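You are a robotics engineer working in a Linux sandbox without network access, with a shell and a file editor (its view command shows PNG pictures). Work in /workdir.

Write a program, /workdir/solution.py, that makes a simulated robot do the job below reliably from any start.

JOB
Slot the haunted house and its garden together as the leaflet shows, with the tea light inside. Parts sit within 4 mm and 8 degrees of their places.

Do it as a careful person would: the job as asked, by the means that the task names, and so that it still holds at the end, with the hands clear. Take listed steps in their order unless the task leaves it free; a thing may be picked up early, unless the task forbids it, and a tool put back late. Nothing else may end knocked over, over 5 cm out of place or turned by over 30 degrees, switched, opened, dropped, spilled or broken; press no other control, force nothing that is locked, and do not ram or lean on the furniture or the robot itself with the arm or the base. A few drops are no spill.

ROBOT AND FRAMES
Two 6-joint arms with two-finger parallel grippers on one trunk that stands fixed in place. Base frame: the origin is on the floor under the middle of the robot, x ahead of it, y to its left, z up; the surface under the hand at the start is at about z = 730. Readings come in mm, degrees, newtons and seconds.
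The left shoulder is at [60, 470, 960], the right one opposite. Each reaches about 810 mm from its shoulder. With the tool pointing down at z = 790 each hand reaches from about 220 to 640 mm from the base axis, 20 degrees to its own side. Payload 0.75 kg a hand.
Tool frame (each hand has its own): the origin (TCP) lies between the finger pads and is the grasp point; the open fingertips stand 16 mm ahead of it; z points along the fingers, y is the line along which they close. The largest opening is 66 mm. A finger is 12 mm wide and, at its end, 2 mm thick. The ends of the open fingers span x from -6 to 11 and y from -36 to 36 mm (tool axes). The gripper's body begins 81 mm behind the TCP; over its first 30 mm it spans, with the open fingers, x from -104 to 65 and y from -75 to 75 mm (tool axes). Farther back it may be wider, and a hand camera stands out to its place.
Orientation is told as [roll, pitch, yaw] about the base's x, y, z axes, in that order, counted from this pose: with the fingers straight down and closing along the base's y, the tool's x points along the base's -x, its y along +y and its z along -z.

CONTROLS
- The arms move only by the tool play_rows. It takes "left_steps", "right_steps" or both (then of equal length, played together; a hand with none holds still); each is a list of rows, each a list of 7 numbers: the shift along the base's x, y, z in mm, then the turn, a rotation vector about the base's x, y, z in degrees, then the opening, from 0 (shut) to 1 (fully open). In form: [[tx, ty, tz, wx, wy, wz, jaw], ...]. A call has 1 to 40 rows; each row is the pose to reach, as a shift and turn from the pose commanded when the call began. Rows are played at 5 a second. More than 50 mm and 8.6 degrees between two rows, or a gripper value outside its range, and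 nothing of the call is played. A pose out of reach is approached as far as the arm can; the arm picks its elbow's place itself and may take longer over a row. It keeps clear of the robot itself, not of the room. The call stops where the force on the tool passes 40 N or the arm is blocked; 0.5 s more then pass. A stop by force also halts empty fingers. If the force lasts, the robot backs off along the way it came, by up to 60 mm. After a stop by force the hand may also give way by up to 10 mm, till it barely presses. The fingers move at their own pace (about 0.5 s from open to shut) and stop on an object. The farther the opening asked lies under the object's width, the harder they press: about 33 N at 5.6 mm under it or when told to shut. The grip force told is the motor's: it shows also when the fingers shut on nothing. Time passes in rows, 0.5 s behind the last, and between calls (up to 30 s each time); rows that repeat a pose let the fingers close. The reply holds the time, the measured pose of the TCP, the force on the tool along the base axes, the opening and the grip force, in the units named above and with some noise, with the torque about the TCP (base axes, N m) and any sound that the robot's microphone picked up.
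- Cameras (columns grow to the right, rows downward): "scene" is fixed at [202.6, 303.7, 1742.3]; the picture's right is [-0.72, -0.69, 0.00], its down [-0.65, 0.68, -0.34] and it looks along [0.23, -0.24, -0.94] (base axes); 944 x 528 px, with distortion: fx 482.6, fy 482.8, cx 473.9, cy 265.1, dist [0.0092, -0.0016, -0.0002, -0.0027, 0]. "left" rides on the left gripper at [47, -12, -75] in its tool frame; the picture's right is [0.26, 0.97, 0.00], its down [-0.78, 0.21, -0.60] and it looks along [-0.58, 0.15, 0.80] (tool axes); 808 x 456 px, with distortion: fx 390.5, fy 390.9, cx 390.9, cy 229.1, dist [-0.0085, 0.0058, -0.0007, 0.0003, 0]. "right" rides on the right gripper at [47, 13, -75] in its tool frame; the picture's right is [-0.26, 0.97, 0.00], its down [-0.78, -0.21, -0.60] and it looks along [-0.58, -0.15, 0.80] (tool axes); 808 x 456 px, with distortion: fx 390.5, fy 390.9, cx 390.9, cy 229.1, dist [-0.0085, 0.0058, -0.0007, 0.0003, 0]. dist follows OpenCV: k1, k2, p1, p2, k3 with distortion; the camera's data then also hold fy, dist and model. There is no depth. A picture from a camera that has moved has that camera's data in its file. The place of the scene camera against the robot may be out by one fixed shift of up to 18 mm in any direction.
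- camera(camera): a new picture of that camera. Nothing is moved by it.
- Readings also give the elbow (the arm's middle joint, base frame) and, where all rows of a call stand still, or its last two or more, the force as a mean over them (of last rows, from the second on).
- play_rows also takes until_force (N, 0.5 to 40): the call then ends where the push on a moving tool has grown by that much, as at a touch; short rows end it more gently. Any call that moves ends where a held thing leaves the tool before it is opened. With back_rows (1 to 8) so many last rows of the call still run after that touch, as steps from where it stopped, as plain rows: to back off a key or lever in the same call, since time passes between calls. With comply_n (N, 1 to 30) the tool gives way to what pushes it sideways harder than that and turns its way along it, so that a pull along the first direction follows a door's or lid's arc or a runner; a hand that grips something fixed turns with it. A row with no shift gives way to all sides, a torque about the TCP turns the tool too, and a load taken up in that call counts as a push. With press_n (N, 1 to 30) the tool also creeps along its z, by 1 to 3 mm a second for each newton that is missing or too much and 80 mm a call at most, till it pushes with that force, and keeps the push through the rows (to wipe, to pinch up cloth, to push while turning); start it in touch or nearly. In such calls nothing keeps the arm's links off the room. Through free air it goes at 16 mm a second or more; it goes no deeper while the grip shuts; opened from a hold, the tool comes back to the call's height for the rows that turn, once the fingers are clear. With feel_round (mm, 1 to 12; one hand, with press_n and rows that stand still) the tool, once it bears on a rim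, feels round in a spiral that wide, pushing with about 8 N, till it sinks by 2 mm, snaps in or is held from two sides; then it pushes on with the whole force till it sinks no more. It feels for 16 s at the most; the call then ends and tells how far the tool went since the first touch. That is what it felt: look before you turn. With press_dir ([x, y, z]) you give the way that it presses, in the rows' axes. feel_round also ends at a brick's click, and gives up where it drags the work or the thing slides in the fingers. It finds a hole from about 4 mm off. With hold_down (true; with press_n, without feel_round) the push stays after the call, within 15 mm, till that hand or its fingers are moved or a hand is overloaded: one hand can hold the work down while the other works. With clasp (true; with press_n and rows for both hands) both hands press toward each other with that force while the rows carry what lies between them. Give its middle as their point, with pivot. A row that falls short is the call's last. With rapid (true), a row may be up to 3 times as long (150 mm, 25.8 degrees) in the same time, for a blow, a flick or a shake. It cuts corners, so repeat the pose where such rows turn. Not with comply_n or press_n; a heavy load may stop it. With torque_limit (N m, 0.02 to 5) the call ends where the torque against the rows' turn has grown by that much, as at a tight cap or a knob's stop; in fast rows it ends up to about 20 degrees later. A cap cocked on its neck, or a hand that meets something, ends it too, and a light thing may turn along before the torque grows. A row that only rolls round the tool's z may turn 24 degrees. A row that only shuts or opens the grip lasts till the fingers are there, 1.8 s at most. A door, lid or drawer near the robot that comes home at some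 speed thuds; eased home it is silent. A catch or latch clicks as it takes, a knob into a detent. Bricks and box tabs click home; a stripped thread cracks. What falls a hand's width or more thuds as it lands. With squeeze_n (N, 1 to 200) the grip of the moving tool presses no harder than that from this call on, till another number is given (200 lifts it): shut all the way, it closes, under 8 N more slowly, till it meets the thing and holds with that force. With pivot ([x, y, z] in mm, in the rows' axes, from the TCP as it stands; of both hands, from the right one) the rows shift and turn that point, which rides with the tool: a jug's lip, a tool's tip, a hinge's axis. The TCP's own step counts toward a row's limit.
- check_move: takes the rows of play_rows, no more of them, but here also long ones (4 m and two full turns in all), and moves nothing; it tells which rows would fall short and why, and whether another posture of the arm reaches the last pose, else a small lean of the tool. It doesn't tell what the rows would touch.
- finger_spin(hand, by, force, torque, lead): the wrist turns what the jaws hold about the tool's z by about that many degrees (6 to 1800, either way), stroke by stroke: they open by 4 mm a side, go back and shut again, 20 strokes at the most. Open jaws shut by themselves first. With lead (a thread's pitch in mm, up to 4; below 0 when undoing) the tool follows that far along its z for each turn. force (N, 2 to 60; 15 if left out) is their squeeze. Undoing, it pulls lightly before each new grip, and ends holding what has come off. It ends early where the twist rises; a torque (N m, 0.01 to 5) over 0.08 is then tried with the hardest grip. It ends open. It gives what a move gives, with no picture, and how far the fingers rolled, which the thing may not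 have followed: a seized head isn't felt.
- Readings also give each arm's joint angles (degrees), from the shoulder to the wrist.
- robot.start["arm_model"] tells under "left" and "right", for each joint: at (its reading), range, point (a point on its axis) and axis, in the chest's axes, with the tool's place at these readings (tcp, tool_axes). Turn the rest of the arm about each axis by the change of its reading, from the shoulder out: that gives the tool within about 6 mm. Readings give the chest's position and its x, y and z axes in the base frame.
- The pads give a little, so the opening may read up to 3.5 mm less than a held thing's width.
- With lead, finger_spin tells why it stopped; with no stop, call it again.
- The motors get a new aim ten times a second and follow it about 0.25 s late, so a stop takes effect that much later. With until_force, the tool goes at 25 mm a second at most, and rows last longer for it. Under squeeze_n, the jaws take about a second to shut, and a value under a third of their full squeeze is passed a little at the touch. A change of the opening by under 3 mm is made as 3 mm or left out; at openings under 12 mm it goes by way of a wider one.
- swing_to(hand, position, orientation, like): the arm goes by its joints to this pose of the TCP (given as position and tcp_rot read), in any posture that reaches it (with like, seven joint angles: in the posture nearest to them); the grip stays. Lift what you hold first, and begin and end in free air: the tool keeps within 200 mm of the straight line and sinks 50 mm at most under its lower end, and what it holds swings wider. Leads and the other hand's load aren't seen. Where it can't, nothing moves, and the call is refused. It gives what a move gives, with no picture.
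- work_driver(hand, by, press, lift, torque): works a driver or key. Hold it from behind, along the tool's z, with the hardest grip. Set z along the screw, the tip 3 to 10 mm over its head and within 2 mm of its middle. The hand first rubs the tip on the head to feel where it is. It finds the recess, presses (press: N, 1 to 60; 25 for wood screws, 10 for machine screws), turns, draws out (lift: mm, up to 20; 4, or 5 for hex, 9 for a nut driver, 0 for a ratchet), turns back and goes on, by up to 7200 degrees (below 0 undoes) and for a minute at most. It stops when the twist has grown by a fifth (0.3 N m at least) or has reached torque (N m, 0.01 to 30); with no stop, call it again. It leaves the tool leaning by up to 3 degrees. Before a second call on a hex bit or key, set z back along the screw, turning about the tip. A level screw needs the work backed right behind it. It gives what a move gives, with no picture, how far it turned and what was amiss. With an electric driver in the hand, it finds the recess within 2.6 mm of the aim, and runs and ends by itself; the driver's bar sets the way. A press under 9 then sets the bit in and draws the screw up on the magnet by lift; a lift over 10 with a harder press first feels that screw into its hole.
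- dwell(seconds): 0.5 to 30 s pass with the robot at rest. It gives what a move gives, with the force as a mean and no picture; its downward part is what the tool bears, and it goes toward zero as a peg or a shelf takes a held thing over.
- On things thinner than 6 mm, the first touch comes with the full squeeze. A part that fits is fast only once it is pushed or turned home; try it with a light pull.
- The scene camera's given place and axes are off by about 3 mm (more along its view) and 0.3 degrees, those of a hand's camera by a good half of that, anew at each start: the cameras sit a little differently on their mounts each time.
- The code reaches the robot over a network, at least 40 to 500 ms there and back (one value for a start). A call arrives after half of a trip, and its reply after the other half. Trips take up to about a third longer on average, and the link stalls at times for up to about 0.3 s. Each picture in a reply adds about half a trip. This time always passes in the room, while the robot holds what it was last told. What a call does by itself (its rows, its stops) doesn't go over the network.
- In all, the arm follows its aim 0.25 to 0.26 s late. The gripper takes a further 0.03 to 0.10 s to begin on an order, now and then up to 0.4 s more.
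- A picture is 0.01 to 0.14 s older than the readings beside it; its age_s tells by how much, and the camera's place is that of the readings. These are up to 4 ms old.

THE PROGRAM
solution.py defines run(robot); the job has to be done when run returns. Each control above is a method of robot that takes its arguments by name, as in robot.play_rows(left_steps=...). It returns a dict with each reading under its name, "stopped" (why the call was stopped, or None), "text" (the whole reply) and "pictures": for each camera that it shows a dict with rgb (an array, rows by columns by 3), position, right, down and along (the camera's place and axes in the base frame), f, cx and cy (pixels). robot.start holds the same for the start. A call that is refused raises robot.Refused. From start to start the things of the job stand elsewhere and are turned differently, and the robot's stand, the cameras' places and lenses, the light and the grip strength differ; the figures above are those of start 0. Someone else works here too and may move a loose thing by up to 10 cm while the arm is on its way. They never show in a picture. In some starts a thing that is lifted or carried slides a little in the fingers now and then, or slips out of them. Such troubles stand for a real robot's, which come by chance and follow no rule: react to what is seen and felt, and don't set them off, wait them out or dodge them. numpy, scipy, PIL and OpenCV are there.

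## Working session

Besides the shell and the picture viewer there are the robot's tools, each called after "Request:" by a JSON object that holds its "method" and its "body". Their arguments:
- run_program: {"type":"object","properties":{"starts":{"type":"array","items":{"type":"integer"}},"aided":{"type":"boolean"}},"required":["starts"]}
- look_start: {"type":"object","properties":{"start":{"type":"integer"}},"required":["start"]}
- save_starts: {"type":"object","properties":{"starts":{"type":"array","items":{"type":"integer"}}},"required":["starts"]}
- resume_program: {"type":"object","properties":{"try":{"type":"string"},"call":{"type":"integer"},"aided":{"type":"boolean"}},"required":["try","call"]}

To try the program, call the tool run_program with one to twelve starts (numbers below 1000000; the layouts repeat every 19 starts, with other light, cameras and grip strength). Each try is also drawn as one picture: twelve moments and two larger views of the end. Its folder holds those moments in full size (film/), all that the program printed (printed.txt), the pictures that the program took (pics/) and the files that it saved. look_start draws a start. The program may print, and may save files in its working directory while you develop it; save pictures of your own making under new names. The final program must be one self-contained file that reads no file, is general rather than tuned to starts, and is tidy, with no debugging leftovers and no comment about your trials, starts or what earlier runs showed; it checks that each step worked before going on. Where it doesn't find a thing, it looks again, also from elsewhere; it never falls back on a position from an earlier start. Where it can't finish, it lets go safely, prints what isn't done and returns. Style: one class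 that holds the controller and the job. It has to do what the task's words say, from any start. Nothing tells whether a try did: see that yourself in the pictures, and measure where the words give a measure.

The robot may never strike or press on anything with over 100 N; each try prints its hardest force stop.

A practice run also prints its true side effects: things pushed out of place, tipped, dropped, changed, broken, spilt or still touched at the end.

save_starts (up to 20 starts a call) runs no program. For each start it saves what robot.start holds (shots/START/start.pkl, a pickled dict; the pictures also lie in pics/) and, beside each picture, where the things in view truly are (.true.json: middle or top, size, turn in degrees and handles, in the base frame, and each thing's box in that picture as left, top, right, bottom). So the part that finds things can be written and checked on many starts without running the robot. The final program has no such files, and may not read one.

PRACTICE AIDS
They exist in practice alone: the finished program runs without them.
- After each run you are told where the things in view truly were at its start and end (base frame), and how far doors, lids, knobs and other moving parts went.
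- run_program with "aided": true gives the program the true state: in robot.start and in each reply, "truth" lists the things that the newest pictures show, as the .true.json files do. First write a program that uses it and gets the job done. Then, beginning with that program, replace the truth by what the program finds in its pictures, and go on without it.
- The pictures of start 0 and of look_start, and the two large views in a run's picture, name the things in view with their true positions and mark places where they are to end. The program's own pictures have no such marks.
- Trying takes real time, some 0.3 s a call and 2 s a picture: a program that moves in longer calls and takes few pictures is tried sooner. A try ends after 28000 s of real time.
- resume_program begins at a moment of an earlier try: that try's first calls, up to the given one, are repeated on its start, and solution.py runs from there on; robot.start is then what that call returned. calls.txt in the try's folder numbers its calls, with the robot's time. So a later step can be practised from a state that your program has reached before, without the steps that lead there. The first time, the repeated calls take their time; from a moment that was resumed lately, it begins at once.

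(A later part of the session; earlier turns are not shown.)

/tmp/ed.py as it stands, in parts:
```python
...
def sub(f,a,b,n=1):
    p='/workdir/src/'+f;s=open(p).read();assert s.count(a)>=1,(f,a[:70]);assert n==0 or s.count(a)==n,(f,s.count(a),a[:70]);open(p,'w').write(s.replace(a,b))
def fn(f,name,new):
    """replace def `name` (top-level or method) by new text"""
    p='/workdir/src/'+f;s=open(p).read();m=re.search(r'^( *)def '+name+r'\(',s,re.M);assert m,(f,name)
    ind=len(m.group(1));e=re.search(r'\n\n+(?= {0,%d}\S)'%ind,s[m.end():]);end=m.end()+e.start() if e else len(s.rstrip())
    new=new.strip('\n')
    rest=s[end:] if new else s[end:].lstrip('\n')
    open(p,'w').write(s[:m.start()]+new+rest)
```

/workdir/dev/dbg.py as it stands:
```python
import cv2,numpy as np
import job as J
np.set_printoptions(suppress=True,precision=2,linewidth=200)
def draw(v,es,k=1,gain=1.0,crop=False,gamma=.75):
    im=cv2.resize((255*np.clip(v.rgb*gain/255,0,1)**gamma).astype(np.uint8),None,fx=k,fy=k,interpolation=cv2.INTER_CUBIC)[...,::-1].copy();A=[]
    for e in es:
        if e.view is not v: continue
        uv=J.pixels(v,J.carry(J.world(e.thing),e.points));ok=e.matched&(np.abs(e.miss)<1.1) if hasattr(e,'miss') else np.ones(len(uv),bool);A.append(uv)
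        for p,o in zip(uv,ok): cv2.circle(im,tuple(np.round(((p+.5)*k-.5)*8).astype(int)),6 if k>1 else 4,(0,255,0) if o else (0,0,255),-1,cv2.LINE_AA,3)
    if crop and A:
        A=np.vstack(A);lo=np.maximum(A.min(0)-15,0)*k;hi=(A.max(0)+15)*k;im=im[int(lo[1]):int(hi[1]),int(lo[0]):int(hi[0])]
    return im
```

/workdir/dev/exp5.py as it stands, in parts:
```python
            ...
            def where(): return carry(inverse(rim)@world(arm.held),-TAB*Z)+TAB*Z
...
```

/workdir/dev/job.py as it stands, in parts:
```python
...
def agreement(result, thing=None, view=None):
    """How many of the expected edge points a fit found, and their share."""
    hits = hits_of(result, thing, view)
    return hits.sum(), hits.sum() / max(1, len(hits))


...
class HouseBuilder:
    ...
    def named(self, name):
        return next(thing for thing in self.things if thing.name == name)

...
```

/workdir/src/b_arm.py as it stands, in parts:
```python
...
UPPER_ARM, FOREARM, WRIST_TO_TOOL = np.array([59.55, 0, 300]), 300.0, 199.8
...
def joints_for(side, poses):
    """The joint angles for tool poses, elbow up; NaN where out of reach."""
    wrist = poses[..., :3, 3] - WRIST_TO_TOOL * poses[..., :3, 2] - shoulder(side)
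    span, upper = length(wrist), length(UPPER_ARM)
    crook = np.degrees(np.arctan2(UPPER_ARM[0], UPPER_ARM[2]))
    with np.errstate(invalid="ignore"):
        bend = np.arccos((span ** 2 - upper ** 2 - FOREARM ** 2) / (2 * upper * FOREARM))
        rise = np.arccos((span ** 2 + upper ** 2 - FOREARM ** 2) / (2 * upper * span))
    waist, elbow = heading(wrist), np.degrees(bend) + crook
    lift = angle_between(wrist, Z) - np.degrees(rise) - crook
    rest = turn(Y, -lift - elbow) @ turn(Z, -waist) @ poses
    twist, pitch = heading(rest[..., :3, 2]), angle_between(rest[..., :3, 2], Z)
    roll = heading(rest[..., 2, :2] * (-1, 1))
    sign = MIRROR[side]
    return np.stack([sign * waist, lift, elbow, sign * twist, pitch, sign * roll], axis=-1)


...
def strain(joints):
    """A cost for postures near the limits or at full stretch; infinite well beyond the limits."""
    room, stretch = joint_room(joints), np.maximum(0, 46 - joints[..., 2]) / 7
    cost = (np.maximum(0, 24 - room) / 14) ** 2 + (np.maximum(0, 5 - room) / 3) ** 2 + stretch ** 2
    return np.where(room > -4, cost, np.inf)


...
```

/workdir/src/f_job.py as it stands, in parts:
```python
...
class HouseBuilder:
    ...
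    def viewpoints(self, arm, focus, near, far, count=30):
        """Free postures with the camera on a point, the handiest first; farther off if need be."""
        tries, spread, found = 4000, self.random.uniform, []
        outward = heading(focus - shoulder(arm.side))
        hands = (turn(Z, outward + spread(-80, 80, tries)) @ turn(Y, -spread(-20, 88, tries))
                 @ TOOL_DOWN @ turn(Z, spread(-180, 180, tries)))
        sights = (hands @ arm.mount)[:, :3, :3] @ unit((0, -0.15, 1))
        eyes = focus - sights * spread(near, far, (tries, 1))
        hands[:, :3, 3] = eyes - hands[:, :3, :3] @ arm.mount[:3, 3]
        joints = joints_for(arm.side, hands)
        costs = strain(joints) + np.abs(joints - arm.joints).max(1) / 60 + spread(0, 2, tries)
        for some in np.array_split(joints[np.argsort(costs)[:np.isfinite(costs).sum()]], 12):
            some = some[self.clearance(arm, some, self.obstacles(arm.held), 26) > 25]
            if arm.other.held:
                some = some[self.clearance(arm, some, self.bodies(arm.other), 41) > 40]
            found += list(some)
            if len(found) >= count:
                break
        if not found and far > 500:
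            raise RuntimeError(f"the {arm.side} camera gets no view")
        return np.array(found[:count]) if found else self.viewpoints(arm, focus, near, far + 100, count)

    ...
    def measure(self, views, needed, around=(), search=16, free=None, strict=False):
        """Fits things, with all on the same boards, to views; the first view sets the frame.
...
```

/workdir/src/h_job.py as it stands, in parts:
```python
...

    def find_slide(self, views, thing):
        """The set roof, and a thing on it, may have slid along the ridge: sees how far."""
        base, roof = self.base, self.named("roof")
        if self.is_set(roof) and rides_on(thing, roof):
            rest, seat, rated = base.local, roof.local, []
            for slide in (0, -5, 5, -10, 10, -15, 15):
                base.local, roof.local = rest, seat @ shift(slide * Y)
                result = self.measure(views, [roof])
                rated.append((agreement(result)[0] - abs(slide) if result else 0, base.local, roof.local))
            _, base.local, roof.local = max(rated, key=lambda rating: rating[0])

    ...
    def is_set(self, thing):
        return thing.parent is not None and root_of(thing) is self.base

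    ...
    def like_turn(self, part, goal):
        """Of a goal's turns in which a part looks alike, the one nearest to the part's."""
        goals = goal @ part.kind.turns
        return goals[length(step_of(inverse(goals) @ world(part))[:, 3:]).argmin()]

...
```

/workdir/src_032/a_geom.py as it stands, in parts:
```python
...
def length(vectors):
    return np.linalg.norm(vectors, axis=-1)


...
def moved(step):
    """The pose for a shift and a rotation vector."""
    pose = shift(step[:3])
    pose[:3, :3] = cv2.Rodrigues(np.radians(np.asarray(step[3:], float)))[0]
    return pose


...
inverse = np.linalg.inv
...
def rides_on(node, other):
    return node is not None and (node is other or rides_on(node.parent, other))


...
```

```bash
cd /workdir && cat dev/off.py; cat dev/hook.py; ls runs/033_start112/snap runs/033_start112/pics | head -40
```

```text
import sys,pickle,glob,os; sys.path.insert(0,'/workdir/dev')
import hook,job as J,numpy as np,cv2
from job import *
from dbg import draw;from mont import mont
hook.LOG=sys.stdout
class NoRobot: start=None;Refused=Exception
def load(run,tag): return hook.restore(NoRobot,sorted(glob.glob(f'/workdir/runs/{run}/snap/{tag}_c*.pkl'))[0])
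def view(run,n):
    d,T=pickle.load(open(f'/workdir/runs/{run}/view%03d.pkl'%n,'rb'));v=Record(**d);v.rgb=v.rgb.astype(np.float32);v.tones=tone(v.rgb);v.T=T;return v
"""Development wrapper: logs, overlays, snapshots."""
import os
os.environ.setdefault('OMP_NUM_THREADS','1');os.environ.setdefault('OPENBLAS_NUM_THREADS','1')
import sys,time,pickle,functools,traceback,cv2,numpy as np
cv2.setNumThreads(1)
import job as J
from dbg import draw
LOG=None;T0=time.time();STATE=dict(calls=0,clock=0,pic=0,n=0,depth=0)
def log(*a):
    global LOG
    LOG=LOG or open('trace.txt','w')
    print('%6.0f c%d'%(STATE['clock'],STATE['calls']),' '*STATE['depth'],*a,file=LOG,flush=True)
J.log=log
class Tap:
    def __init__(s,r): s.r=r;s.start=r.start;s.Refused=r.Refused
    def __getattr__(s,n):
        f=getattr(s.r,n)
        def g(**k):
            STATE['calls']+=1
            try:o=f(**k)
            except s.r.Refused as e: log('REFUSED',n,e);raise
            STATE['clock']=o.get('clock',STATE['clock']);STATE['last']=o if n!='camera' else STATE.get('last')
            odd={k:v for k,v in o.items() if v and not k.startswith(('left_','right_','chest','text','truth','stops so far','clock','pictures','left joints','right joints'))}
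            if odd: log('ODD',n,str(odd)[:160])
            if n=='camera' and STATE.get('sought'):
                tr=[(t['name'],t['centre'],t.get('yaw'),t.get('tilt')) for t in o.get('truth',[]) if any(w in t['name'] for w in STATE['sought'].split()[:1])]
                if tr!=STATE.get('tr') and tr: log('TRUTH',tr);STATE['tr']=tr
            return o
        return g
def wrap(name,after=None,enter=False):
    f=getattr(J.HouseBuilder,name,None)
    if f is None: return
    @functools.wraps(f)
    def g(s,*a,**k):
        if enter: log('>',name,*[getattr(x,'side',None) or getattr(x,'name','') for x in a if isinstance(x,J.Record)]);STATE['depth']+=1
        try: r=f(s,*a,**k)
        except RuntimeError as e:
            if enter and not getattr(e,'told',0): log('!',name,e);e.told=1
            raise
        except Exception as e:
            if not getattr(e,'told',0): log('!BUG',traceback.format_exc());e.told=1
            raise
        finally:
            if enter: STATE['depth']-=1
        if after: after(s,r,*a,**k)
        return r
    setattr(J.HouseBuilder,name,g)
def after_look(s,v,arm):
    STATE['pic']+=1;v.n=STATE['pic'];v.call=STATE['calls']
    if KEEP or STATE.get('sought'): pickle.dump((dict(vars(v),rgb=v.rgb.astype(np.float16),tones=None),[(t.name,J.world(t)) for t in s.things]),open('view%03d.pkl'%v.n,'wb'))
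_fit=J.fit
def fit(*a,**k):
    r=_fit(*a,**k);STATE['fit']=r;r.moved=[(n.name,n.local) for n,_ in a[3]]
    if STATE.get('measuring'): r.images=[draw(v,r.edges,1) for v in a[0]]
    return r
J.fit=fit
_measure=J.HouseBuilder.measure
def measure(s,views,needed,around=(),*a,**k):
    targets=list({id(t):t for x in (*needed,*around) for t in(x,J.root_of(x)) if hasattr(t,'shape')}.values())
    before=[J.world(t) for t in targets];STATE['measuring']=True
    try: r=_measure(s,views,needed,around,*a,**k)
    finally: STATE['measuring']=False
    f=STATE['fit'];STATE['n']+=1;os.makedirs('ov',exist_ok=True);cv2.imwrite('ov/%03d.jpg'%STATE['n'],np.hstack(f.images))
    log('M%d'%STATE['n'],'ok' if r else 'BAD',[v.n for v in views],'%d/%.2f'%J.agreement(f,None),*['| %s %s %s'%(t.name,' '.join('%d/%.2f'%J.agreement(f,t,v) for v in views),J.step_of(J.inverse(b)@J.world(t)).round(1)) for t,b in zip(targets,before)])
    return r
J.HouseBuilder.measure=measure
wrap('look',after_look)
wrap('recognise',lambda s,r,t,views,*a,**k: r>.25 and log('R',t.name,[v.n for v in views],'%.2f'%r,J.step_of(J.world(t)).round(1)))
def after_follow(s,r,arm,path,*a,**k):
    o=STATE['last'];log('f',arm.side[0],len(path),'miss',(J.world(arm.hand)[:3,3]-J.tool_pose(arm.side,path[-1])[:3,3]).round(1),(arm.joints-path[-1]).round(2),'q',arm.joints.round().astype(int),'F',o[arm.side+'_force'],'w',arm.width)
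wrap('follow',after_follow)
wrap('carry_through',lambda s,r,arm,goal,poses: log('at',J.step_of(J.inverse(goal)@J.world(arm.held)).round(1),'aim',J.step_of(poses[-1]).round(1)))
for n in 'wiggle peck stand_down true_up nest work_down get_ready place_base find_base calibrate survey read_rack park aim_at advance lift seat hand_over set_part let_go seek keep_track find_in_hand check_work inspect grip drag recover put_down find_on_support'.split(): wrap(n,enter=True)
def after_plan(s,r,part,task):
    g=r.start.style.grasps[r.index];st=r.start.style
    log('PLAN',part.name,r.start.arm.side,r.way,'%.1f'%r.cost,'pinch %d'%st.width if st.pinch else '','tcp %s dir %s'%(g[:3,3].round(),g[:3,2].round(2)))
wrap('plan',after_plan)
wrap('offset_from',lambda s,r,*a,**k: log('OFF',a[0].name,r.round(2)))
wrap('watch',lambda s,r,arm,*a,**k: log('grip',arm.side,J.step_of(J.inverse(J.PADS)@arm.grip.local).round(2),np.round(arm.midlines,1)))
KEEP=False
def snapshot(b,tag):
    d={k:v for k,v in vars(b).items() if k not in('robot','kinds','get_ready')};os.makedirs('snap',exist_ok=True)
    kept=[(t,t.kind,t.shape) for t in b.things]
    for t,_,_ in kept: t.kind=t.shape=None
    pickle.dump((d,{k:STATE[k] for k in('calls','pic','n')}),open('snap/%s_c%d.pkl'%(tag,STATE['calls']),'wb'))
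    for t,t.kind,t.shape in kept: pass
def restore(robot,path):
    d,st=pickle.load(open(path,'rb'));b=J.HouseBuilder.__new__(J.HouseBuilder);vars(b).update(d);b.robot=Tap(robot);STATE.update(st)
    for a in b.arms: vars(a).setdefault('midlines',[])
    b.kinds=J.kinds();STATE['clock']=getattr(robot,'start',None) and robot.start.get('clock',0) or 0
    for t in b.things:
        t.kind=b.kinds[t.name];t.shape=t.kind.shape;t.home=getattr(t,'home',J.world(t))
    return b
def listing(b):
    for t in b.things: log('T',t.name,J.step_of(J.world(t)).round(1))

class Enough(BaseException): pass
MAXFAIL=4
def before(name,act):
    f=getattr(J.HouseBuilder,name)
    def g(s,*a,**k): act(s,*a,**k);return f(s,*a,**k)
    setattr(J.HouseBuilder,name,g)
def b_set(s,task): STATE['fails']=0;snapshot(s,'t%02d'%task.number);log('TASK',task.number,task.name,'cpu %.0f'%time.process_time())
def b_rec(s,task):
    STATE['fails']=STATE.get('fails',0)+1;snapshot(s,'r%02d'%task.number)
    if STATE['fails']>=MAXFAIL: raise Enough('too many mishaps')
before('set_part',b_set);before('recover',b_rec);before('survey',lambda s:snapshot(s,'cal'));before('assemble',listing);before('check_work',lambda s:snapshot(s,'chk'))
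def after_fp(s,r,arm,goal):
    if r is None:
        obs=s.obstacles(arm.held)+s.bodies(arm.other);ends=np.array([arm.joints,goal])
        log('NOPATH',arm.side,arm.joints.round(),goal.round(),[(o.name,g.round(1)) for o in obs for g in [s.clearance(arm,ends,[o],25)] if g.min()<20])
        STATE['np']=STATE.get('np',0)+1;s.np_goal=(arm.side,goal);snapshot(s,'np%d'%STATE['np'])
wrap('find_path',after_fp)
before('travel',lambda s,arm,*goals:[log('UNREACH',arm.side,g.round(),J.joint_room(g).round()) for g in goals if not J.joint_room(g)>-4])

DROP=0;RNG=np.random.default_rng()
_follow=J.HouseBuilder.follow
def follow(s,arm,path,touching=False):
    part=arm.held
    if DROP and part and not touching and len(path)>9 and not getattr(part,'tossed',0) and arm.other.held is not part:
        part.tossed=1
        if RNG.random()<DROP:
            k=RNG.integers(3,len(path)-3);_follow(s,arm,path[:k]);log('DROP',part.name,k,len(path),J.step_of(J.world(part)).round())
            arm.opening=min(66,round(arm.width)+8);_follow(s,arm,path[k:k+2]);arm.opening=0;s.send(arm,[arm.command]);raise RuntimeError('staged drop')
    return _follow(s,arm,path,touching)
J.HouseBuilder.follow=follow
_seek=J.HouseBuilder.seek
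def seek(s,thing,reach):
    STATE['sought']=thing.name;STATE['tr']=None;snapshot(s,'seek')
    try: r=_seek(s,thing,reach if not DROP else 150)
    finally: STATE['sought']=None
    log('SEEK',thing.name,r,J.step_of(J.world(thing)).round(1),'normal',J.world(thing)[2,:3].round(2));return r
J.HouseBuilder.seek=seek
_set=J.HouseBuilder.set_part
NEEDS={3:(1,2),4:(1,2),5:(1,2),6:(5,),8:(7,),10:(9,)}
def set_part(s,task):
    if not DROP: return _set(s,task)
    if any(n not in s.set_parts for n in NEEDS.get(task.number,())): return log('SKIP',task.name)
    try: _set(s,task)
    except (Enough,RuntimeError) as e:
        log('GAVEUP',task.name,e);print('GAVEUP',task.name)
        for a in s.arms:
            if a.held:
                try: s.put_down(a)
                except Exception as e: raise Enough('put_down %s'%e)
    if task.number==16 and len(s.set_parts)<17: raise Enough('end')
J.HouseBuilder.set_part=set_part
runs/033_start112/pics:
000_left.json
000_left.png
000_right.json
000_right.png
000_scene.json
000_scene.png
005_left.json
005_left.png
007_left.json
007_left.png
014_left.json
014_left.png
016_left.json
016_left.png
022_left.json
022_left.png
026_left.json
026_left.png
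030_left.json
030_left.png
034_left.json
034_left.png
038_right.json
038_right.png
041_right.json
041_right.png
044_right.json
044_right.png
046_right.json
046_right.png
049_right.json
049_right.png
051_right.json
051_right.png
054_right.json
054_right.png
058_right.json
058_right.png
060_right.json
```

```bash
cd /workdir && cat src/d_vision.py
```

```text
# -------------------------------------------------------------------- vision

TILE = 90.0
TONE_AXES = np.array([[0.7, 6.5, 0], [0.7, -6.5, -4.5], [0.7, 0, 4.5]], np.float32)


def tone(rgb):
    """Colour in units in which light and shade count for little."""
    return np.log(np.asarray(rgb, np.float32) + 22) @ TONE_AXES


def likeness(a, b):
    gap = a - b
    return np.fmax(0, np.square(4 / (4 + np.einsum("...k,...k", gap, gap))))


def lit(colours, rise):
    """The tones of faces whose normals point upward by that share."""
    return tone(colours * np.interp(rise, (-1, 0, 1), (0.42, 0.6, 1.0))[..., None])


def make_view(picture, pose, gain, robot_bodies):
    """A picture with its camera's frame, and with the blocks of the robot in that frame."""
    lens = np.array([[picture["f"], 0, picture["cx"]], [0, picture["fy"], picture["cy"]], Z])
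    plain = cv2.undistort(np.asarray(picture["rgb"]), lens, np.array(picture["dist"], float))
    rgb = cv2.GaussianBlur(plain.astype(np.float32), (0, 0), 0.6) / np.float32(gain)
    return frame("view", None, pose, lens=lens, rgb=rgb, tones=tone(rgb),
                 size=np.array(rgb.shape[1::-1]), screens=screens_for(pose, robot_bodies))


def screens_for(pose, robot_bodies):
    screens = [planes @ inverse(world(body)) @ pose
               for body in robot_bodies for planes in body.shape.blocks]
    return [planes for planes in screens if planes[:, 3].max() > 2]


def pixels(view, points):
    seen = carry(inverse(world(view)), points)
    depth = np.maximum(seen[..., 2:], 1e-3)
    return seen[..., :2] / depth * np.diag(view.lens)[:2] + view.lens[:2, 2]


def in_frame(view, spots, border=4):
    inside = (spots > border) & (spots < view.size - border)
    return inside[..., 0] & inside[..., 1]


def behind_block(eye, points, planes, margin):
    """Whether the lines from the eye to the points pass through a convex block."""
    start = planes[:, :3] @ eye + planes[:, 3] - margin
    end = planes[:, :3] @ points.T + (planes[:, 3:] - margin)
    front = start > 0
    hidden = (end[front] <= 0).all(0)
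    with np.errstate(all="ignore"):
        share = start[:, None] / (start[:, None] - end[:, hidden])
    leave = np.where(end[~front][:, hidden] > 0, share[~front], 1).min(0, initial=1)
    hidden[hidden] = share[front].max(0, initial=0) < leave
    return hidden


def behind_sheet(eye, points, sheet, margin):
    hidden = np.zeros(len(points), bool)
    for face in (-CARD / 2, CARD / 2):
        with np.errstate(all="ignore"):
            share = (face - eye[1]) / (points[:, 1] - eye[1])
            hit = eye + share[:, None] * (points - eye)
        short = (share > 0) & ((1 - share) * length(points - eye) > 0.6)
        hidden |= short & (on_sheet(sheet, hit[:, 0], hit[:, 2]) > -margin)
    return hidden


def hidden_by_things(eye, points, things, own=None):
    hidden, rays = np.zeros(len(points), bool), unit(points - eye)
    for thing in things:
        pose, model = world(thing), thing.shape
        to_middle = carry(pose, model.middle) - eye
        near = (rays @ to_middle) ** 2 > to_middle @ to_middle - (model.radius + 2) ** 2
        near &= ~hidden
        if near.any():
            back, margin = inverse(pose), -0.3 if thing is own else 0.7
            ends = carry(back, eye), carry(back, points[near])
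            for planes in model.blocks:
                hidden[near] |= behind_block(*ends, planes, margin)
            if model.sheet is not None:
                hidden[near] |= behind_sheet(*ends, model.sheet, margin)
    return hidden


def hidden_by_robot(view, points):
    seen, hidden = carry(inverse(world(view)), points), np.zeros(len(points), bool)
    for planes in view.screens:
        hidden |= behind_block(0 * Z, seen, planes, 0.5)
    return hidden


def expected_edges(view, thing, things, stride=1):
    """The edge points of a thing that a view should show, with the tones on both sides."""
    model, pose, camera, focal = thing.shape, world(thing), world(view), view.lens[0, 0]
    own, ahead, normals, breadths, colours = (values[::stride] for values in (
        model.points, model.along, model.normals, model.breadths, model.colours))
    points, to_eye = carry(pose, own), carry(inverse(pose), camera[:3, 3]) - own
    distance = length(to_eye)
    facing = np.einsum("nsk,nk->ns", normals, to_eye) / distance[:, None]
    wide = (facing > 0.06) & (facing * breadths * focal / distance[:, None] > 2.2)
    tones = np.where(wide[..., None], lit(colours, normals @ pose[2, :3]), np.nan)
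    spots = pixels(view, points)
    along = pixels(view, carry(pose, own + ahead)) - spots
    stretch = length(along)
    keep = np.flatnonzero(
        ~np.isnan(tones).all((1, 2)) & (likeness(tones[:, 0], tones[:, 1]) < 0.7)
        & (stretch * distance / focal > 0.25) & in_frame(view, spots))
    keep = keep[~hidden_by_robot(view, points[keep])]
    keep = keep[~hidden_by_things(camera[:3, 3], points[keep], things, thing)]
    return Record(view=view, thing=thing, points=own[keep], spots=spots[keep],
                  across=along[keep, ::-1] * (-1, 1) / stretch[keep, None],
                  tones=tones[keep].astype(np.float32), weight=np.minimum(1, stretch[keep]))


def sample(image, spots):
    spots = spots.astype(np.float32)
    return cv2.remap(image, spots[..., 0], spots[..., 1], cv2.INTER_LINEAR,
                     borderMode=cv2.BORDER_REPLICATE)


def contrast(tones, before, after):
    """How much better the tones on the two sides of an edge fit than they would if swapped."""
    left, right = tones[..., 0, :], tones[..., 1, :]
    known = np.maximum(1, (~np.isnan(tones[..., 0])).sum(-1))
    return (likeness(before, left) - likeness(after, left)
            + likeness(after, right) - likeness(before, right)) / known


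def match_edges(edges, reach):
    """Seeks each edge point across its edge, up to so many pixels off."""
    offsets = np.arange(-reach - 1.5, reach + 1.6, 0.5)
    rgb = sample(edges.view.rgb, edges.spots[:, None] + edges.across[:, None] * offsets[:, None])
    tones, offsets = tone(rgb), offsets[3:-3]
    slope = length(rgb[:, 4:-2] - rgb[:, 2:-4])
    peak = np.zeros(slope.shape, bool)
    peak[:, 1:-1] = (slope[:, 1:-1] >= slope[:, :-2]) & (slope[:, 1:-1] > slope[:, 2:])
    sides, own = (tones[:, :-6], tones[:, 6:]), np.nanmean(edges.tones, axis=1, keepdims=True)
    faint = (slope > 6) & (np.minimum(*(likeness(own, side) for side in sides)) > 0.6)
    score = peak * (slope > 3) * np.maximum(contrast(edges.tones[:, None], *sides),
                                            faint * (0.12 + slope / 600))
    best = np.clip((score * (1 - 0.3 * (offsets / reach) ** 2)).argmax(1), 1, len(offsets) - 2)
    rows = np.arange(len(best))
    before, top, after = (slope[rows, best + k] for k in (-1, 0, 1))
    fine = np.clip(0.25 * (before - after) / (before - 2 * top + after - 1e-6), -0.5, 0.5)
    edges.found = edges.spots + edges.across * (offsets[best] + fine)[:, None]
    edges.matched = score[rows, best] > 0.12


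def evenly(count, most):
    return np.linspace(0, count - 1, min(most, count)).astype(int)


def edge_scores(view, spots, across, tones, gap):
    """How well edges fit at each of several sets of spots."""
    before, after = (sample(view.tones, spots + side * gap * across) for side in (-1, 1))
    shown = in_frame(view, spots) & ~np.isnan(before[..., 0] + after[..., 0])
    return (contrast(tones, before, after) * shown).mean(-1)


def best_offset(view, edge_sets, reach):
    """The shift in the picture at which the expected edges fit best."""
    spots, across, tones = (np.concatenate([getattr(edges, key) for edges in edge_sets])
                            for key in ("spots", "across", "tones"))
    best, pitch, some = np.zeros(2), max(1.0, reach / 12), evenly(len(spots), 200)
    for span, step in ((reach, pitch), (pitch, 1.0))[:1 + (pitch > 1)]:
        offsets = best + grid(*[np.arange(-span, span + 0.1, step)] * 2)
        scores = edge_scores(view, spots[some] + offsets[:, None], across[some], tones[some],
                             1 + step / 2)
        best = offsets[scores.argmax()]
    return best


def edge_equations(edges, nodes):
    """How far each edge point misses, and how steps of the free frames would move it."""
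    view, camera = edges.view, world(edges.view)
    points = carry(world(edges.thing), edges.points)
    seen = carry(inverse(camera), points)
    edges.miss = ((edges.found - pixels(view, points)) * edges.across).sum(1)
    across = edges.across * np.diag(view.lens)[:2]
    pull = np.c_[across, -(across * seen[:, :2]).sum(1) / seen[:, 2]] / seen[:, 2:]
    slopes = np.zeros((len(points), len(nodes), 6))
    for k, node in enumerate(nodes):
        sign = rides_on(edges.thing, node) - rides_on(view, node)
        if sign:
            pose = world(node)
            local = pull @ camera[:3, :3].T @ pose[:3, :3]
            lever = np.radians(np.cross(carry(inverse(pose), points), local))
            slopes[:, k] = sign * np.c_[local, lever]
    return slopes.reshape(len(points), -1)


def fit(views, targets, things, free, search=0, reaches=(6, 4, 2.5, 2)):
    """Moves the free frames until the targets' edges lie on those in the views.

    free lists (frame, how far it may be out along and about its own axes).
    """
    nodes, starts = [node for node, _ in free], [node.local for node, _ in free]
    prior = np.concatenate([doubt for _, doubt in free]).astype(float) ** -2
    for stage, reach in enumerate(reaches):
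        edge_sets = []
        for view in views:
            shown = [expected_edges(view, thing, things) for thing in targets]
            shown = [edges for edges in shown if len(edges.spots)]
            for _, group in itertools.groupby(shown, lambda edges: id(root_of(edges.thing))):
                group = list(group)
                wide = search and not stage and sum(len(edges.spots) for edges in group) > 25
                offset = best_offset(view, group, search) if wide else 0
                for edges in group:
                    edges.spots = edges.spots + offset
                    match_edges(edges, reach)
            edge_sets += shown
        for repeat in range(4):
            scale = search if search and not stage and not repeat else max(0.5, reach / 4)
            gone = [step_of(inverse(start) @ node.local) for start, node in zip(starts, nodes)]
            information, pull = np.diag(prior), -prior * np.concatenate(gone)
            for edges in edge_sets:
                slopes = edge_equations(edges, nodes)
                weight = edges.matched * edges.weight / (1 + (edges.miss / scale) ** 2)
                information += slopes.T @ (slopes * weight[:, None])
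                pull += slopes.T @ (weight * edges.miss)
            for node, step in zip(nodes, np.linalg.solve(information, pull).reshape(-1, 6)):
                node.local = node.local @ moved(step)
    return Record(edges=edge_sets, information=information)


def hits_of(result, thing=None, view=None):
    """Which of the expected edge points a fit found: of one thing or all, in one view or all."""
    return np.concatenate([np.zeros(0, bool)] + [
        edges.matched & (np.abs(edges.miss) < 1.1) for edges in result.edges
        if (thing is None or edges.thing is thing) and (view is None or edges.view is view)])


def agreement(result, thing=None, view=None):
    """How many of the expected edge points a fit found, and their share."""
    hits = hits_of(result, thing, view)
    return hits.sum(), hits.sum() / max(1, len(hits))


def rating_of(result, thing):
    """From 0 to 1: how surely a fit of one thing has found it, and pinned it both ways."""
    count, share = agreement(result, thing)
    flat = world(thing)[:2, :3]
    pinned = np.linalg.eigvalsh(flat @ result.information[:3, :3] @ flat.T).min()
    return share * min(1, count / max(45, thing.shape.radius), pinned / 10)


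def foreseen_doubt(view, targets, things, free):
    """How unsure the first free frame would be after a fit to a view, in mm."""
    information = np.diag(np.concatenate([doubt for _, doubt in free]).astype(float) ** -2)
    for thing in targets:
        edges = expected_edges(view, thing, things)
        if len(edges.spots):
            edges.found = edges.spots
            slopes = edge_equations(edges, [node for node, _ in free])
            information += slopes.T @ (slopes * edges.weight[:, None])
    return np.sqrt(np.diag(inverse(information))[:6] @ (1, 1, 1, 0.4, 0.4, 0.4))


def without_robot(view):
    """The same view, blank where the robot is in the way."""
    spots = grid(*[np.arange(4, size, 8) for size in view.size[::-1]], [1])[:, (1, 0, 2)]
    hidden = hidden_by_robot(view, carry(world(view), 250 * unit(spots @ inverse(view.lens).T)))
    hidden = hidden.reshape(view.size[1] // 8, -1).astype(np.uint8)
    hidden = cv2.resize(hidden, view.size, interpolation=cv2.INTER_NEAREST)[..., None]
    tones = np.where(hidden, np.float32(np.nan), view.tones)
    return frame("view", None, world(view), lens=view.lens, size=view.size, tones=tones, screens=[])


def key_colour(colour, height, radius, share):
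    """A colour that fills a share of the disc round a point on a thing's z axis."""
    return Record(colour=np.array(colour), point=height * Z, radius=radius, share=share)


def shows_key(view, poses, key):
    keyed = np.max([likeness(view.tones[::2, ::2], lit(key.colour, rise)) for rise in (0, 1)], 0)
    sums, points = cv2.integral(np.uint8(keyed > 0.55)), carry(poses, [key.point])[:, 0]
    spots = pixels(view, points)
    half = key.radius * view.lens[0, 0] / length(points - world(view)[:3, 3])[:, None]
    (left, top), (right, bottom) = (
        (np.clip(spots + side * half, 0, view.size) / 2).astype(int).T for side in (-1, 1))
    count = sums[bottom, right] - sums[top, right] - sums[bottom, left] + sums[top, left]
    return count > key.share * half[:, 0] ** 2


def sightings(view, thing, things, tiles, attitudes, key):
    """The likeliest pose of a thing on each tile and in each attitude, with its score."""
    view, model, found = without_robot(view), thing.shape, []
    pitch, stride = max(3.0, model.radius / 25), 1 + len(model.points) // 250
    shifts = grid(*[np.arange(-TILE / 2, TILE / 2 + 1, pitch)] * 2, [0])
    places = np.asarray(tiles)[:, None] + shifts
    middles = places + carry(attitudes[0], model.middle)
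    vacancies = in_frame(view, pixels(view, middles), -model.radius / 2)
    if key:
        vacancies[vacancies] = shows_key(view, shift(places[vacancies]) @ attitudes[0], key)
    for other in things:
        least = 0 if other.name in BOARDS else 3
        vacancies[vacancies] = distance_to(
            other.shape, carry(inverse(world(other)), middles[vacancies])) > least
    for own, vacant in zip(places, vacancies):
        centre = own[vacant].mean(0) if vacant.any() else None
        for attitude in attitudes if vacant.any() else ():
            thing.local = shift(centre) @ attitude
            edges = expected_edges(view, thing, things + [thing], stride)
            if len(edges.spots) * stride > 20:
                gap = 0.5 + 0.7 * pitch * view.lens[0, 0] / length(centre - view.local[:3, 3])
                kept = own[vacant]
                for count, most in ((14, 50), (70, 1))[len(kept) < 70:]:
                    some = evenly(len(edges.spots), count)
                    spots = pixels(view, carry(attitude, edges.points[some]) + kept[:, None])
                    scores = edge_scores(view, spots, edges.across[some], edges.tones[some], gap)
                    kept = kept[np.argsort(-scores)[:most]]
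                found.append((scores.max() * np.sqrt(edges.weight.sum()), shift(kept[0]) @ attitude))
    return sorted(found, key=lambda sighting: -sighting[0])
```

```bash
cd /workdir && ls runs/033_start112/snap; ls runs/033_start112/pics | grep png | sed -n '160,172p' | tr '\n' ' '; cat runs/033_start112/pics/005_left.json; cat dev/dbg.py | head -20; cat dev/mont.py
```

```text
cal_c41.pkl
end_c678.pkl
np1_c466.pkl
np2_c467.pkl
np3_c476.pkl
r06_c330.pkl
r09_c467.pkl
r10_c550.pkl
r10_c571.pkl
r10_c590.pkl
r10_c638.pkl
r10_c659.pkl
r10_c678.pkl
seek_c413.pkl
t00_c59.pkl
t01_c105.pkl
t02_c129.pkl
t03_c154.pkl
t04_c198.pkl
t05_c239.pkl
t06_c267.pkl
t07_c367.pkl
t08_c390.pkl
t09_c462.pkl
t10_c496.pkl
561_right.png 568_right.png 569_left.png 578_right.png 579_left.png 583_right.png 584_left.png 598_right.png 599_left.png 601_right.png 602_left.png 604_right.png 605_left.png {"position": [436.3, 98.6, 1102.8], "right": [-0.5609, 0.7777, -0.2838], "down": [0.792, 0.6038, 0.0894], "along": [0.2409, -0.1747, -0.9547], "f": 390.5, "cx": 390.9, "cy": 229.1, "fy": 390.9, "dist": [-0.0085, 0.0058, -0.0007, 0.0003, 0], "model": "radial", "age_s": 0.123}import cv2,numpy as np
import job as J
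np.set_printoptions(suppress=True,precision=2,linewidth=200)
def draw(v,es,k=1,gain=1.0,crop=False,gamma=.75):
    im=cv2.resize((255*np.clip(v.rgb*gain/255,0,1)**gamma).astype(np.uint8),None,fx=k,fy=k,interpolation=cv2.INTER_CUBIC)[...,::-1].copy();A=[]
    for e in es:
        if e.view is not v: continue
        uv=J.pixels(v,J.carry(J.world(e.thing),e.points));ok=e.matched&(np.abs(e.miss)<1.1) if hasattr(e,'miss') else np.ones(len(uv),bool);A.append(uv)
        for p,o in zip(uv,ok): cv2.circle(im,tuple(np.round(((p+.5)*k-.5)*8).astype(int)),6 if k>1 else 4,(0,255,0) if o else (0,0,255),-1,cv2.LINE_AA,3)
    if crop and A:
        A=np.vstack(A);lo=np.maximum(A.min(0)-15,0)*k;hi=(A.max(0)+15)*k;im=im[int(lo[1]):int(hi[1]),int(lo[0]):int(hi[0])]
    return im
import cv2,numpy as np
def mont(ims,path,cols=3,scale=1.,cell=None):
    """Tiles are shrunk to the cell (default: the first picture's size times scale)."""
    w,h=cell or (int(ims[0].shape[1]*scale),int(ims[0].shape[0]*scale))
    out=np.zeros((h*((len(ims)+cols-1)//cols),w*cols,3),np.uint8)
    for i,im in enumerate(ims):
        k=min(w/im.shape[1],h/im.shape[0]);im=cv2.resize(im,(int(im.shape[1]*k),int(im.shape[0]*k)),interpolation=cv2.INTER_AREA if k<1 else cv2.INTER_CUBIC)
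        out[i//cols*h:][:im.shape[0],i%cols*w:][:,:im.shape[1]]=im
    cv2.imwrite(path,out)
```

```bash
cd /workdir && cp -r src src_033 && cat > /tmp/e1.py <<'EOF'
import sys; sys.path.insert(0,'/workdir/dev')
from ed import *
sub('b_arm.py','''    span, upper = length(wrist), length(UPPER_ARM)
''','''    span, upper = length(wrist), length(UPPER_ARM)
    span = np.where(span < upper + FOREARM + 3, np.minimum(span, upper + FOREARM - 0.01), span)
''')
sub('f_job.py','''        costs = strain(joints) + np.abs(joints - arm.joints).max(1) / 60 + spread(0, 2, tries)
        for some in np.array_split(joints[np.argsort(costs)[:np.isfinite(costs).sum()]], 12):
''','''        joints = joints[strain(joints) < 8]
        costs = strain(joints) + np.abs(joints - arm.joints).max(1) / 60 + spread(0, 2, len(joints))
        for some in np.array_split(joints[np.argsort(costs)], 12):
''')
fn('h_job.py','find_slide','''    def find_drift(self, views, thing):
        """The set roof can slide along its ridge, with what is on it, and the black tree can lean
        in its slot: sees how far they have."""
        base, thing = self.base, next(filter(lambda roof: rides_on(thing, roof), [self.named("roof")]), thing)
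        if self.is_set(thing) and thing.name in DRIFTS:
            rest, rated = base.local, []
            seat = inverse(rest) @ self.like_turn(thing, rest @ PLACES[thing.name])
            drifts = moved(np.outer((0, -1, 1, -2, 2, -3, 3), DRIFTS[thing.name]))
            for base.local, thing.local in itertools.product([rest], [thing.local, *seat @ drifts]):
                result = self.measure(views, [thing])
                rated.append((agreement(result)[0] if result else 0, base.local, thing.local))
            _, base.local, thing.local = max(rated, key=lambda rating: rating[0])
''')
EOF
sed -n 1,128p src/a_geom.py; cat dev/ed.py
```

```text
"""Slots a card haunted house and its garden together, as its leaflet shows.

Lengths are in mm and angles in degrees. Every thing, hand and camera is a
frame in one tree. Edge models of the things are fitted to the pictures of the
hand cameras, which places the things and calibrates the arms. One hand sets a
part while the other watches; a part that no single arm can both fetch and set
changes hands on its way.
"""
import collections
import contextlib
import functools
import itertools
from types import SimpleNamespace as Record

import cv2
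import numpy as np
from scipy.optimize import least_squares
from scipy.spatial import ConvexHull
from scipy.spatial.transform import Rotation

# ------------------------------------------------------------------ geometry

X, Y, Z = np.eye(3)


def length(vectors):
    return np.linalg.norm(vectors, axis=-1)


def unit(vectors):
    return np.asarray(vectors, float) / length(vectors)[..., None]


def shift(offset):
    """The pose, or poses, for a shift."""
    pose = np.tile(np.eye(4), np.shape(offset)[:-1] + (1, 1))
    pose[..., :3, 3] = offset
    return pose


def turn(axis, degrees):
    """The pose, or poses, for a turn about a unit axis."""
    x, y, z = axis
    cross = np.array([[0, -z, y, 0], [z, 0, -x, 0], [-y, x, 0, 0], [0, 0, 0, 0]])
    angle = np.radians(degrees)[..., None, None]
    return np.eye(4) + np.sin(angle) * cross + (1 - np.cos(angle)) * (cross @ cross)


def moved(step):
    """The pose for a shift and a rotation vector."""
    pose = shift(step[:3])
    pose[:3, :3] = cv2.Rodrigues(np.radians(np.asarray(step[3:], float)))[0]
    return pose


def step_of(pose):
    """The shift and the rotation vector of a pose, or of poses."""
    spin = Rotation.from_matrix(pose[..., :3, :3]).as_rotvec(degrees=True)
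    return np.concatenate([pose[..., :3, 3], spin], axis=-1)


inverse = np.linalg.inv


def carry(pose, points):
    """Points of a frame, or of frames, in the parent frame."""
    turned = np.asarray(points, float) @ np.swapaxes(pose[..., :3, :3], -1, -2)
    return turned + (pose[:3, 3] if pose.ndim == 2 else pose[..., None, :3, 3])


def from_axes(x, y, z, origin=(0, 0, 0)):
    left, _, right = np.linalg.svd(np.array([x, y, z], float).T)
    pose = shift(origin)
    pose[:3, :3] = left @ right
    return pose


def about(point, pose):
    """The same turn, made about a point."""
    return shift(point) @ pose @ shift(-np.asarray(point, float))


def between(start, end, shares):
    """Poses on the straight way from one pose to another."""
    step = step_of(inverse(start) @ end)
    return np.array([start @ moved(step * share) for share in shares])


def staged(stages, rows):
    """Rows of numbers that pass through stages, each in its given row."""
    return np.array([np.interp(np.arange(rows[-1] + 1), rows, values) for values in zip(*stages)]).T


def grid(*axes):
    return np.stack(np.meshgrid(*axes, indexing="ij"), axis=-1).reshape(-1, len(axes))


def heading(vectors):
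    return np.degrees(np.arctan2(vectors[..., 1], vectors[..., 0]))


def angle_between(a, b):
    return np.degrees(np.arccos(np.clip((unit(a) * unit(b)).sum(-1), -1, 1)))


def frame(name, parent=None, local=np.eye(4), **details):
    return Record(identity=object(), name=name, parent=parent, local=local, **details)


def world(node):
    return node.local if node.parent is None else world(node.parent) @ node.local


def root_of(node):
    return node if node.parent is None else root_of(node.parent)


def rides_on(node, other):
    return node is not None and (node is other or rides_on(node.parent, other))


def attach(node, parent):
    """Hangs a frame under another one, or under none, without moving it."""
    pose = world(node)
    node.parent = parent
    node.local = pose if parent is None else inverse(world(parent)) @ pose


import re,sys
def sub(f,a,b,n=1):
    p='/workdir/src/'+f;s=open(p).read();assert s.count(a)>=1,(f,a[:70]);assert n==0 or s.count(a)==n,(f,s.count(a),a[:70]);open(p,'w').write(s.replace(a,b))
def fn(f,name,new):
    """replace def `name` (top-level or method) by new text"""
    p='/workdir/src/'+f;s=open(p).read();m=re.search(r'^( *)def '+name+r'\(',s,re.M);assert m,(f,name)
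    ind=len(m.group(1));e=re.search(r'\n\n+(?= {0,%d}\S)'%ind,s[m.end():]);end=m.end()+e.start() if e else len(s.rstrip())
    new=new.strip('\n')
    rest=s[end:] if new else s[end:].lstrip('\n')
    open(p,'w').write(s[:m.start()]+new+rest)
```

```bash
cd /workdir && sed -n 1,250p src/e_space.py
```

```text
# ---------------------------------------------------------- parts and grasps

ROOMY, LIFT, HOVER = 60.0, 30.0, 13.0
BOARDS = ("base", "rack", "leaflet")


def distance_to(model, points):
    """About how far points of a model's frame lie outside it."""
    points = points.astype(np.float32)
    gaps = [functools.reduce(np.maximum, (points @ plane[:3] + plane[3]
                                          for plane in planes.astype(np.float32)))
            for planes in model.blocks]
    if model.sheet is not None:
        beside = -on_sheet(model.sheet, points[..., 0], points[..., 2])
        gaps.append(np.hypot(np.maximum(np.abs(points[..., 1]) - CARD / 2, 0), np.maximum(beside, 0)))
    return functools.reduce(np.minimum, gaps)


def gaps_between(model, poses, obstacles, enough=ROOMY):
    """For each pose of a model, its distance from the nearest obstacle, up to enough."""
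    gaps = np.full(len(poses), float(enough))
    for obstacle in obstacles:
        relative = inverse(world(obstacle)) @ poses
        distance = distance_to(obstacle.shape, carry(relative, model.middle[None])[:, 0])
        near = np.flatnonzero((distance < model.radius + gaps) & (gaps > 0))
        for chunk in np.array_split(near, 1 + len(near) // 200) if len(near) else ():
            distance = distance_to(obstacle.shape, carry(relative[chunk], model.centres))
            bound = np.minimum(gaps[chunk], (distance + model.reaches).min(1))
            rows, bunches = np.nonzero(distance - model.reaches < bound[:, None])
            found = distance_to(obstacle.shape, carry(relative[chunk[rows]], model.bunches[bunches]))
            np.minimum.at(gaps, chunk[rows], (found - model.paddings[bunches]).min(-1))
    return gaps


def floor_at(z):
    below = Record(blocks=[np.array([[0, 0, 1, 0]])], sheet=None)
    return frame("floor", None, shift(z * Z), shape=below)


STAND = frame("stand", shape=Record(blocks=[np.array([[1, 0, 0, -180], [0, 0, 1, -840]])], sheet=None))


def crowding(hands, rise, opening, obstacles):
    """A cost for how near a gripper comes to things as it rises from each pose."""
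    gaps = np.full(len(hands), 11.5)
    for height in np.linspace(0, rise, 2 + int(rise / 25)):
        free = gaps > 0
        gaps[free] = np.minimum(gaps[free], gaps_between(
            gripper(opening), shift(height * Z) @ hands[free], obstacles, 11.5))
    return np.where(gaps > 0, 12 / (np.abs(gaps) + 0.5) - 1, np.inf)


def passing_gaps(giver_opening, taker_opening, takes):
    """For poses of one gripper in the other's frame: their least gap as either backs off."""
    giver, gaps = [frame("gripper", shape=gripper(giver_opening))], np.full(len(takes), 14.0)
    for giving, taking in ((0, 0), (40, 0), (0, 40), (20, 0), (0, 20)):
        free = gaps > 4
        poses = shift(giving * Z) @ takes[free] @ shift(-taking * Z)
        gaps[free] = np.minimum(gaps[free], gaps_between(gripper(taker_opening), poses, giver, 14))
    return gaps


def awkwardness(side, hands, rise):
    """A cost for an arm's postures as it rises from each pose."""
    low, high = (strain(joints_for(side, shift(height * Z) @ hands)) for height in (0, rise))
    return low + 0.3 * high + (angle_between(hands[:, :3, 2], -Z) / 50) ** 2


def varied(poses, costs, count):
    """The indices of the cheapest poses, leaving out those much like a cheaper one."""
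    order = np.argsort(costs)[:np.isfinite(costs).sum()]
    cells = np.c_[poses[order, :3, 3] / 10, poses[order, :3, 2] * 5, poses[order, :3, 0]].round()
    return order[np.sort(np.unique(cells, axis=0, return_index=True)[1])][:count]


def grasps_at(points, yaws, bite, leans=np.arange(0, 360, 5)):
    """Tool poses round closing axes that pass through points; the tips reach bite beyond."""
    approach = turn(Y, leans) @ TOOL_DOWN @ shift((-2.5, 0, bite - FINGERTIP))
    axes = shift(np.array(points, float))[:, None] @ turn(Z, np.array(yaws, float))
    return (axes[:, :, None] @ approach).reshape(-1, 4, 4)


def style(width, grasps, costs=0, slack=16, squeeze=200, pinch=False, weak=False):
    """A way to hold a thing that is so wide between the fingers: its grasps, and their costs.
    A weak one will do to carry the thing, but not to work it into its place."""
    return Record(width=width, grasps=grasps, costs=costs + np.zeros(len(grasps)), pinch=pinch,
                  opening=min(FULL_OPENING, round(width + slack)), snug=round(width + 5),
                  squeeze=squeeze, weak=weak or pinch)


def by_faces(model):
    """The grasps by a card's faces that keep enough of it between the pads, even if it sags."""
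    pitch = max(4.0, model.radius / 12)
    points = grid(np.arange(-13, 14) * pitch, [0], np.arange(-4, 115, pitch))
    grasps = grasps_at(points[on_sheet(model.sheet, points[:, 0], points[:, 2]) > 1], [0], 5)

    def covered(across, along, sag=0):
        spots = carry(grasps, grid(across, [0], along))
        return (on_sheet(model.sheet, spots[..., 0], spots[..., 2] + sag) > 0).mean(1)

    pads, sagged = (covered((-2.5, 2.5, 7.5), range(-3, 16, 3), sag) for sag in (0, 12))
    good = ((pads > 0.48) & (covered((-2.5, 2.5, 7.5), (10, 14)) > 0.8)
            & (covered([2.5], (-10, -30)) == 0))
    centres = carry(grasps, [(2.5, 0, 8)])[:, 0]
    costs = (5 * (1 - pads) ** 2 + 2 * (1 - sagged) ** 2 + length(centres - model.middle) / 80
             + (centres[:, 0] / 22) ** 2)
    return style(CARD, grasps[good], costs[good])


def by_edges(model):
    """The gentle pinches by two edges that lift a card where it lies flat: a style for each width."""
    leans, across, along = np.arange(-45, 46, 15), np.arange(-6, 7, 2), np.arange(-90, 90, 0.5)
    raised = np.tile(6 * np.abs(np.sin(np.radians(leans))), 2)[:, None] * Z
    hands, found = shift(raised) @ grasps_at([-CARD / 2 * Z], (0, 180), 0, leans), {}
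    for angle, offset in grid(np.arange(0, 180, 15), np.arange(-51, 52, 3)):
        strip = shift(model.middle) @ turn(X, 90) @ turn(Z, angle) @ shift(offset * X)
        points = carry(strip, grid(across, along, [0]))
        inside = (on_sheet(model.sheet, points[:, 0], points[:, 2]) > 0).reshape(len(across), -1)
        ends = np.flatnonzero(np.diff(inside.any(0)))
        for first, last in itertools.product(ends[::2], ends[1::2]):
            width, bearing = 3 * round((last - first) / 6), inside[:, (first + 2, last - 1)]
            opposed = across[bearing.all(1)]
            if 9 <= width < FULL_OPENING and len(opposed) and abs(opposed.mean()) < 4.5:
                cost = (6 - 3 * bearing.mean() + abs(opposed.mean()) / 4 + abs(offset) / 15
                        + max(0, width - 52) / 4)
                middle = strip @ shift((along[first] + along[last] + 0.5) / 2 * Y)
                found.setdefault(width, []).append((middle @ hands, np.full(len(hands), cost)))
    return [style(width, *map(np.concatenate, zip(*pinches)), squeeze=6, pinch=True)
            for width, pinches in found.items()]


def straddling(hand, style):
    """The poses by which open fingers come down on the ground at both sides of a flat card. Where
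    it barely fits between them, one comes down first and pushes it clear of the other."""
    aside = max(0, 5.5 - (style.opening - style.width) / 2)
    stages = [(aside, 7, 1), (aside, -1.5, 1), (-aside, -1.5, 1), (-aside, -3, 0), (-aside, -3, 0)]
    sideways, heights, tilts = staged(stages, (0, 7, 14, 20, 22)).T
    leaning = about((0, style.opening / 2, FINGERTIP), turn(X, 1.3 * aside * tilts))
    return shift(heights[:, None] * Z) @ hand @ shift(sideways[:, None] * Y) @ leaning


def toe_of(model):
    """The outer corner of a card's tabs; None if it has none."""
    foot = np.abs(model.cloud[model.cloud[:, 2] < 1 - TAB, 0]).max(initial=0)
    return (foot, CARD / 2, -TAB) if foot else None


def nesting(toe, corner, sweep=1.0):
    """The poses over its hole's rim by which a block, tilted on to one toe, comes down inside the
    hole, slides into that corner of it, and rights itself."""
    inset, overrun = sweep * np.outer((-4, 2.7), corner)
    stages = [(0, 0, HOVER, 0), (*inset, 3, 7), (*inset, -2.5, 7), (*overrun, -2.7, 7),
              (*overrun / 2, -5, 3), (0, 0, -6, 0)]
    steps = staged(stages, (0, 6, 11, 19, 26, 30))
    tilts = turn(X, -steps[:, 3] * corner[1]) @ turn(Y, steps[:, 3] * corner[0])
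    return shift(steps[:, :3]) @ about(np.multiply(toe, (*corner, 1)), tilts)


def resting(model, tilt, key):
    """How a thing rests on a level top after a tilt, and the colour that gives it away there."""
    pose = moved((0, 0, 0, *tilt))
    pivot = carry(pose, key.point if key else model.middle)
    return shift(-np.r_[pivot[:2], carry(pose, model.cloud)[:, 2].min()]) @ pose, key


def kind(model, turns, styles=(), toe=None, key=None, falls=()):
    """What things of one kind share: they look alike after each of so many turns about their z,
    are held in those styles, the usual one first, have a foot with that toe to go into a hole,
    and may lie tilted in those ways after a fall."""
    return Record(shape=model, turns=turn(Z, np.arange(turns) * 360 / turns), styles=styles,
                  toe=toe, key=key, rests=[resting(model, 0 * Z, key)],
                  falls=[resting(model, tilt, key) for tilt in falls])


def part_kind(model, turns, styles, *traits, **more):
    """A kind, without the grasps in which the open gripper would touch the part itself."""
    for way in styles:
        gaps = gaps_between(gripper(way.opening), way.grasps, [frame("part", shape=model)], 8)
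        free = gaps > (min(2, (way.opening - way.width) / 2 - 1.5) if way.pinch else 5)
        way.grasps, way.costs = way.grasps[free], way.costs[free]
    return kind(model, turns, [way for way in styles if len(way.grasps)], *traits, **more)


def card_kind(model):
    key = key_colour(model.colour, model.middle[2], model.radius / 2, 0.2)
    found = part_kind(model, 2, [by_faces(model), *by_edges(model)], toe_of(model), key, [90 * X])
    found.rests = []
    return found


def kinds():
    def stacked(width, heights, bite, yaws=(0,), cost=0, rising_cost=0, **more):
        grasps = grasps_at([(0, 0, z) for z in heights], yaws, bite)
        costs = cost + rising_cost * (np.array(heights) - heights[0])
        return [style(width, grasps, np.repeat(costs, len(grasps) // len(heights)), **more)]

    leans = np.arange(-40, 41, 5)
    rims = np.vstack([grasps_at([(-142.25, 50, -1.5)], (90, 270), 3.5, leans),
                      grasps_at([(-116, 84.25, -1.5)], (0, 180), 3.5, leans)])
    found = {
        **{name: card_kind(model) for name, model in cards().items()},
        "tea light": part_kind(tea_light(), 24, stacked(36, (12, 14), 5, rising_cost=0.35),
                               (12.7, 12.7, 0), falls=[90 * Y]),
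        "roof": part_kind(roof(), 2, stacked(20, range(66, 83, 4), 8, (0, 90), rising_cost=0.15),
                          key=key_colour(BRICK, 78, 8, 0.5), falls=[90 * X, 118 * Y]),
        "tower": part_kind(tower(), 4, stacked(36, range(20, 105, 12), 9), (18, 18, 0)),
        "cap": part_kind(cap(), 4, stacked(43.2, (6, 8), 6, squeeze=15)
                         + stacked(27, [32], 2, cost=5, squeeze=8, weak=True), (13, 13, -9),
                         key_colour(ORANGE, 25, 12, 0.4), [52 * Y, 113 * Y]),
        "base": kind(garden(), 1, [style(15.5, rims, slack=30)], key=key_colour(GREEN, 0, 70, 0.25)),
        "rack": kind(slab(82.5, 120.5, WOOD, GRAIN), 2, key=key_colour(WOOD, 0, 60, 0.4)),
        "leaflet": kind(leaflet(), 1)}
    found["tower"].rests.append(resting(tower(), 90 * Y, key_colour(YELLOW, 66, 36, 0.015)))
    return found


def is_card(thing):
    return thing.shape.sheet is not None


def lies_flat(thing):
    return is_card(thing) and abs(world(thing)[2, 1]) > 0.5


def give_of(part, pose, seated):
    """How a grasp may be off a part's true pose: a card leans in its slot, a loose solid
    swivels in the closing fingers."""
    if is_card(part) and abs(pose[2, 1]) < 0.5:
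        return about(-TAB / 2 * Z, turn(X, np.array([0, -2.5, 2.5])))
    return turn(Z, np.array([0.0] if seated or len(part.kind.turns) != 4 else [0, -14, 14]))


def reach_costs(part):
    """Roughly, how awkward it is for each arm to take a part from above."""
    hands = world(part) @ part.kind.turns[:, None] @ part.kind.styles[0].grasps[::5]
    hands = hands[hands[..., 2, 2] < -0.55]
    return [awkwardness(side, hands, LIFT).min(initial=99) for side in MIRROR]


def at(x, y, z, yaw=0):
    return shift((x, y, z)) @ turn(Z, yaw)


def step(name, on, place, depth, guide=None, slides=False, hug=0 * Z, numbers=itertools.count()):
    """A part, what it is set on, its place there, and how far it goes into that place. It may be
    guided there by a part that it crosses, be free to slide along the roof's ridge, or hug an
    edge that leads it into its slit."""
    return Record(name=name, on=on, place=place, depth=depth, guide=guide, slides=slides, hug=hug,
                  number=next(numbers))
```

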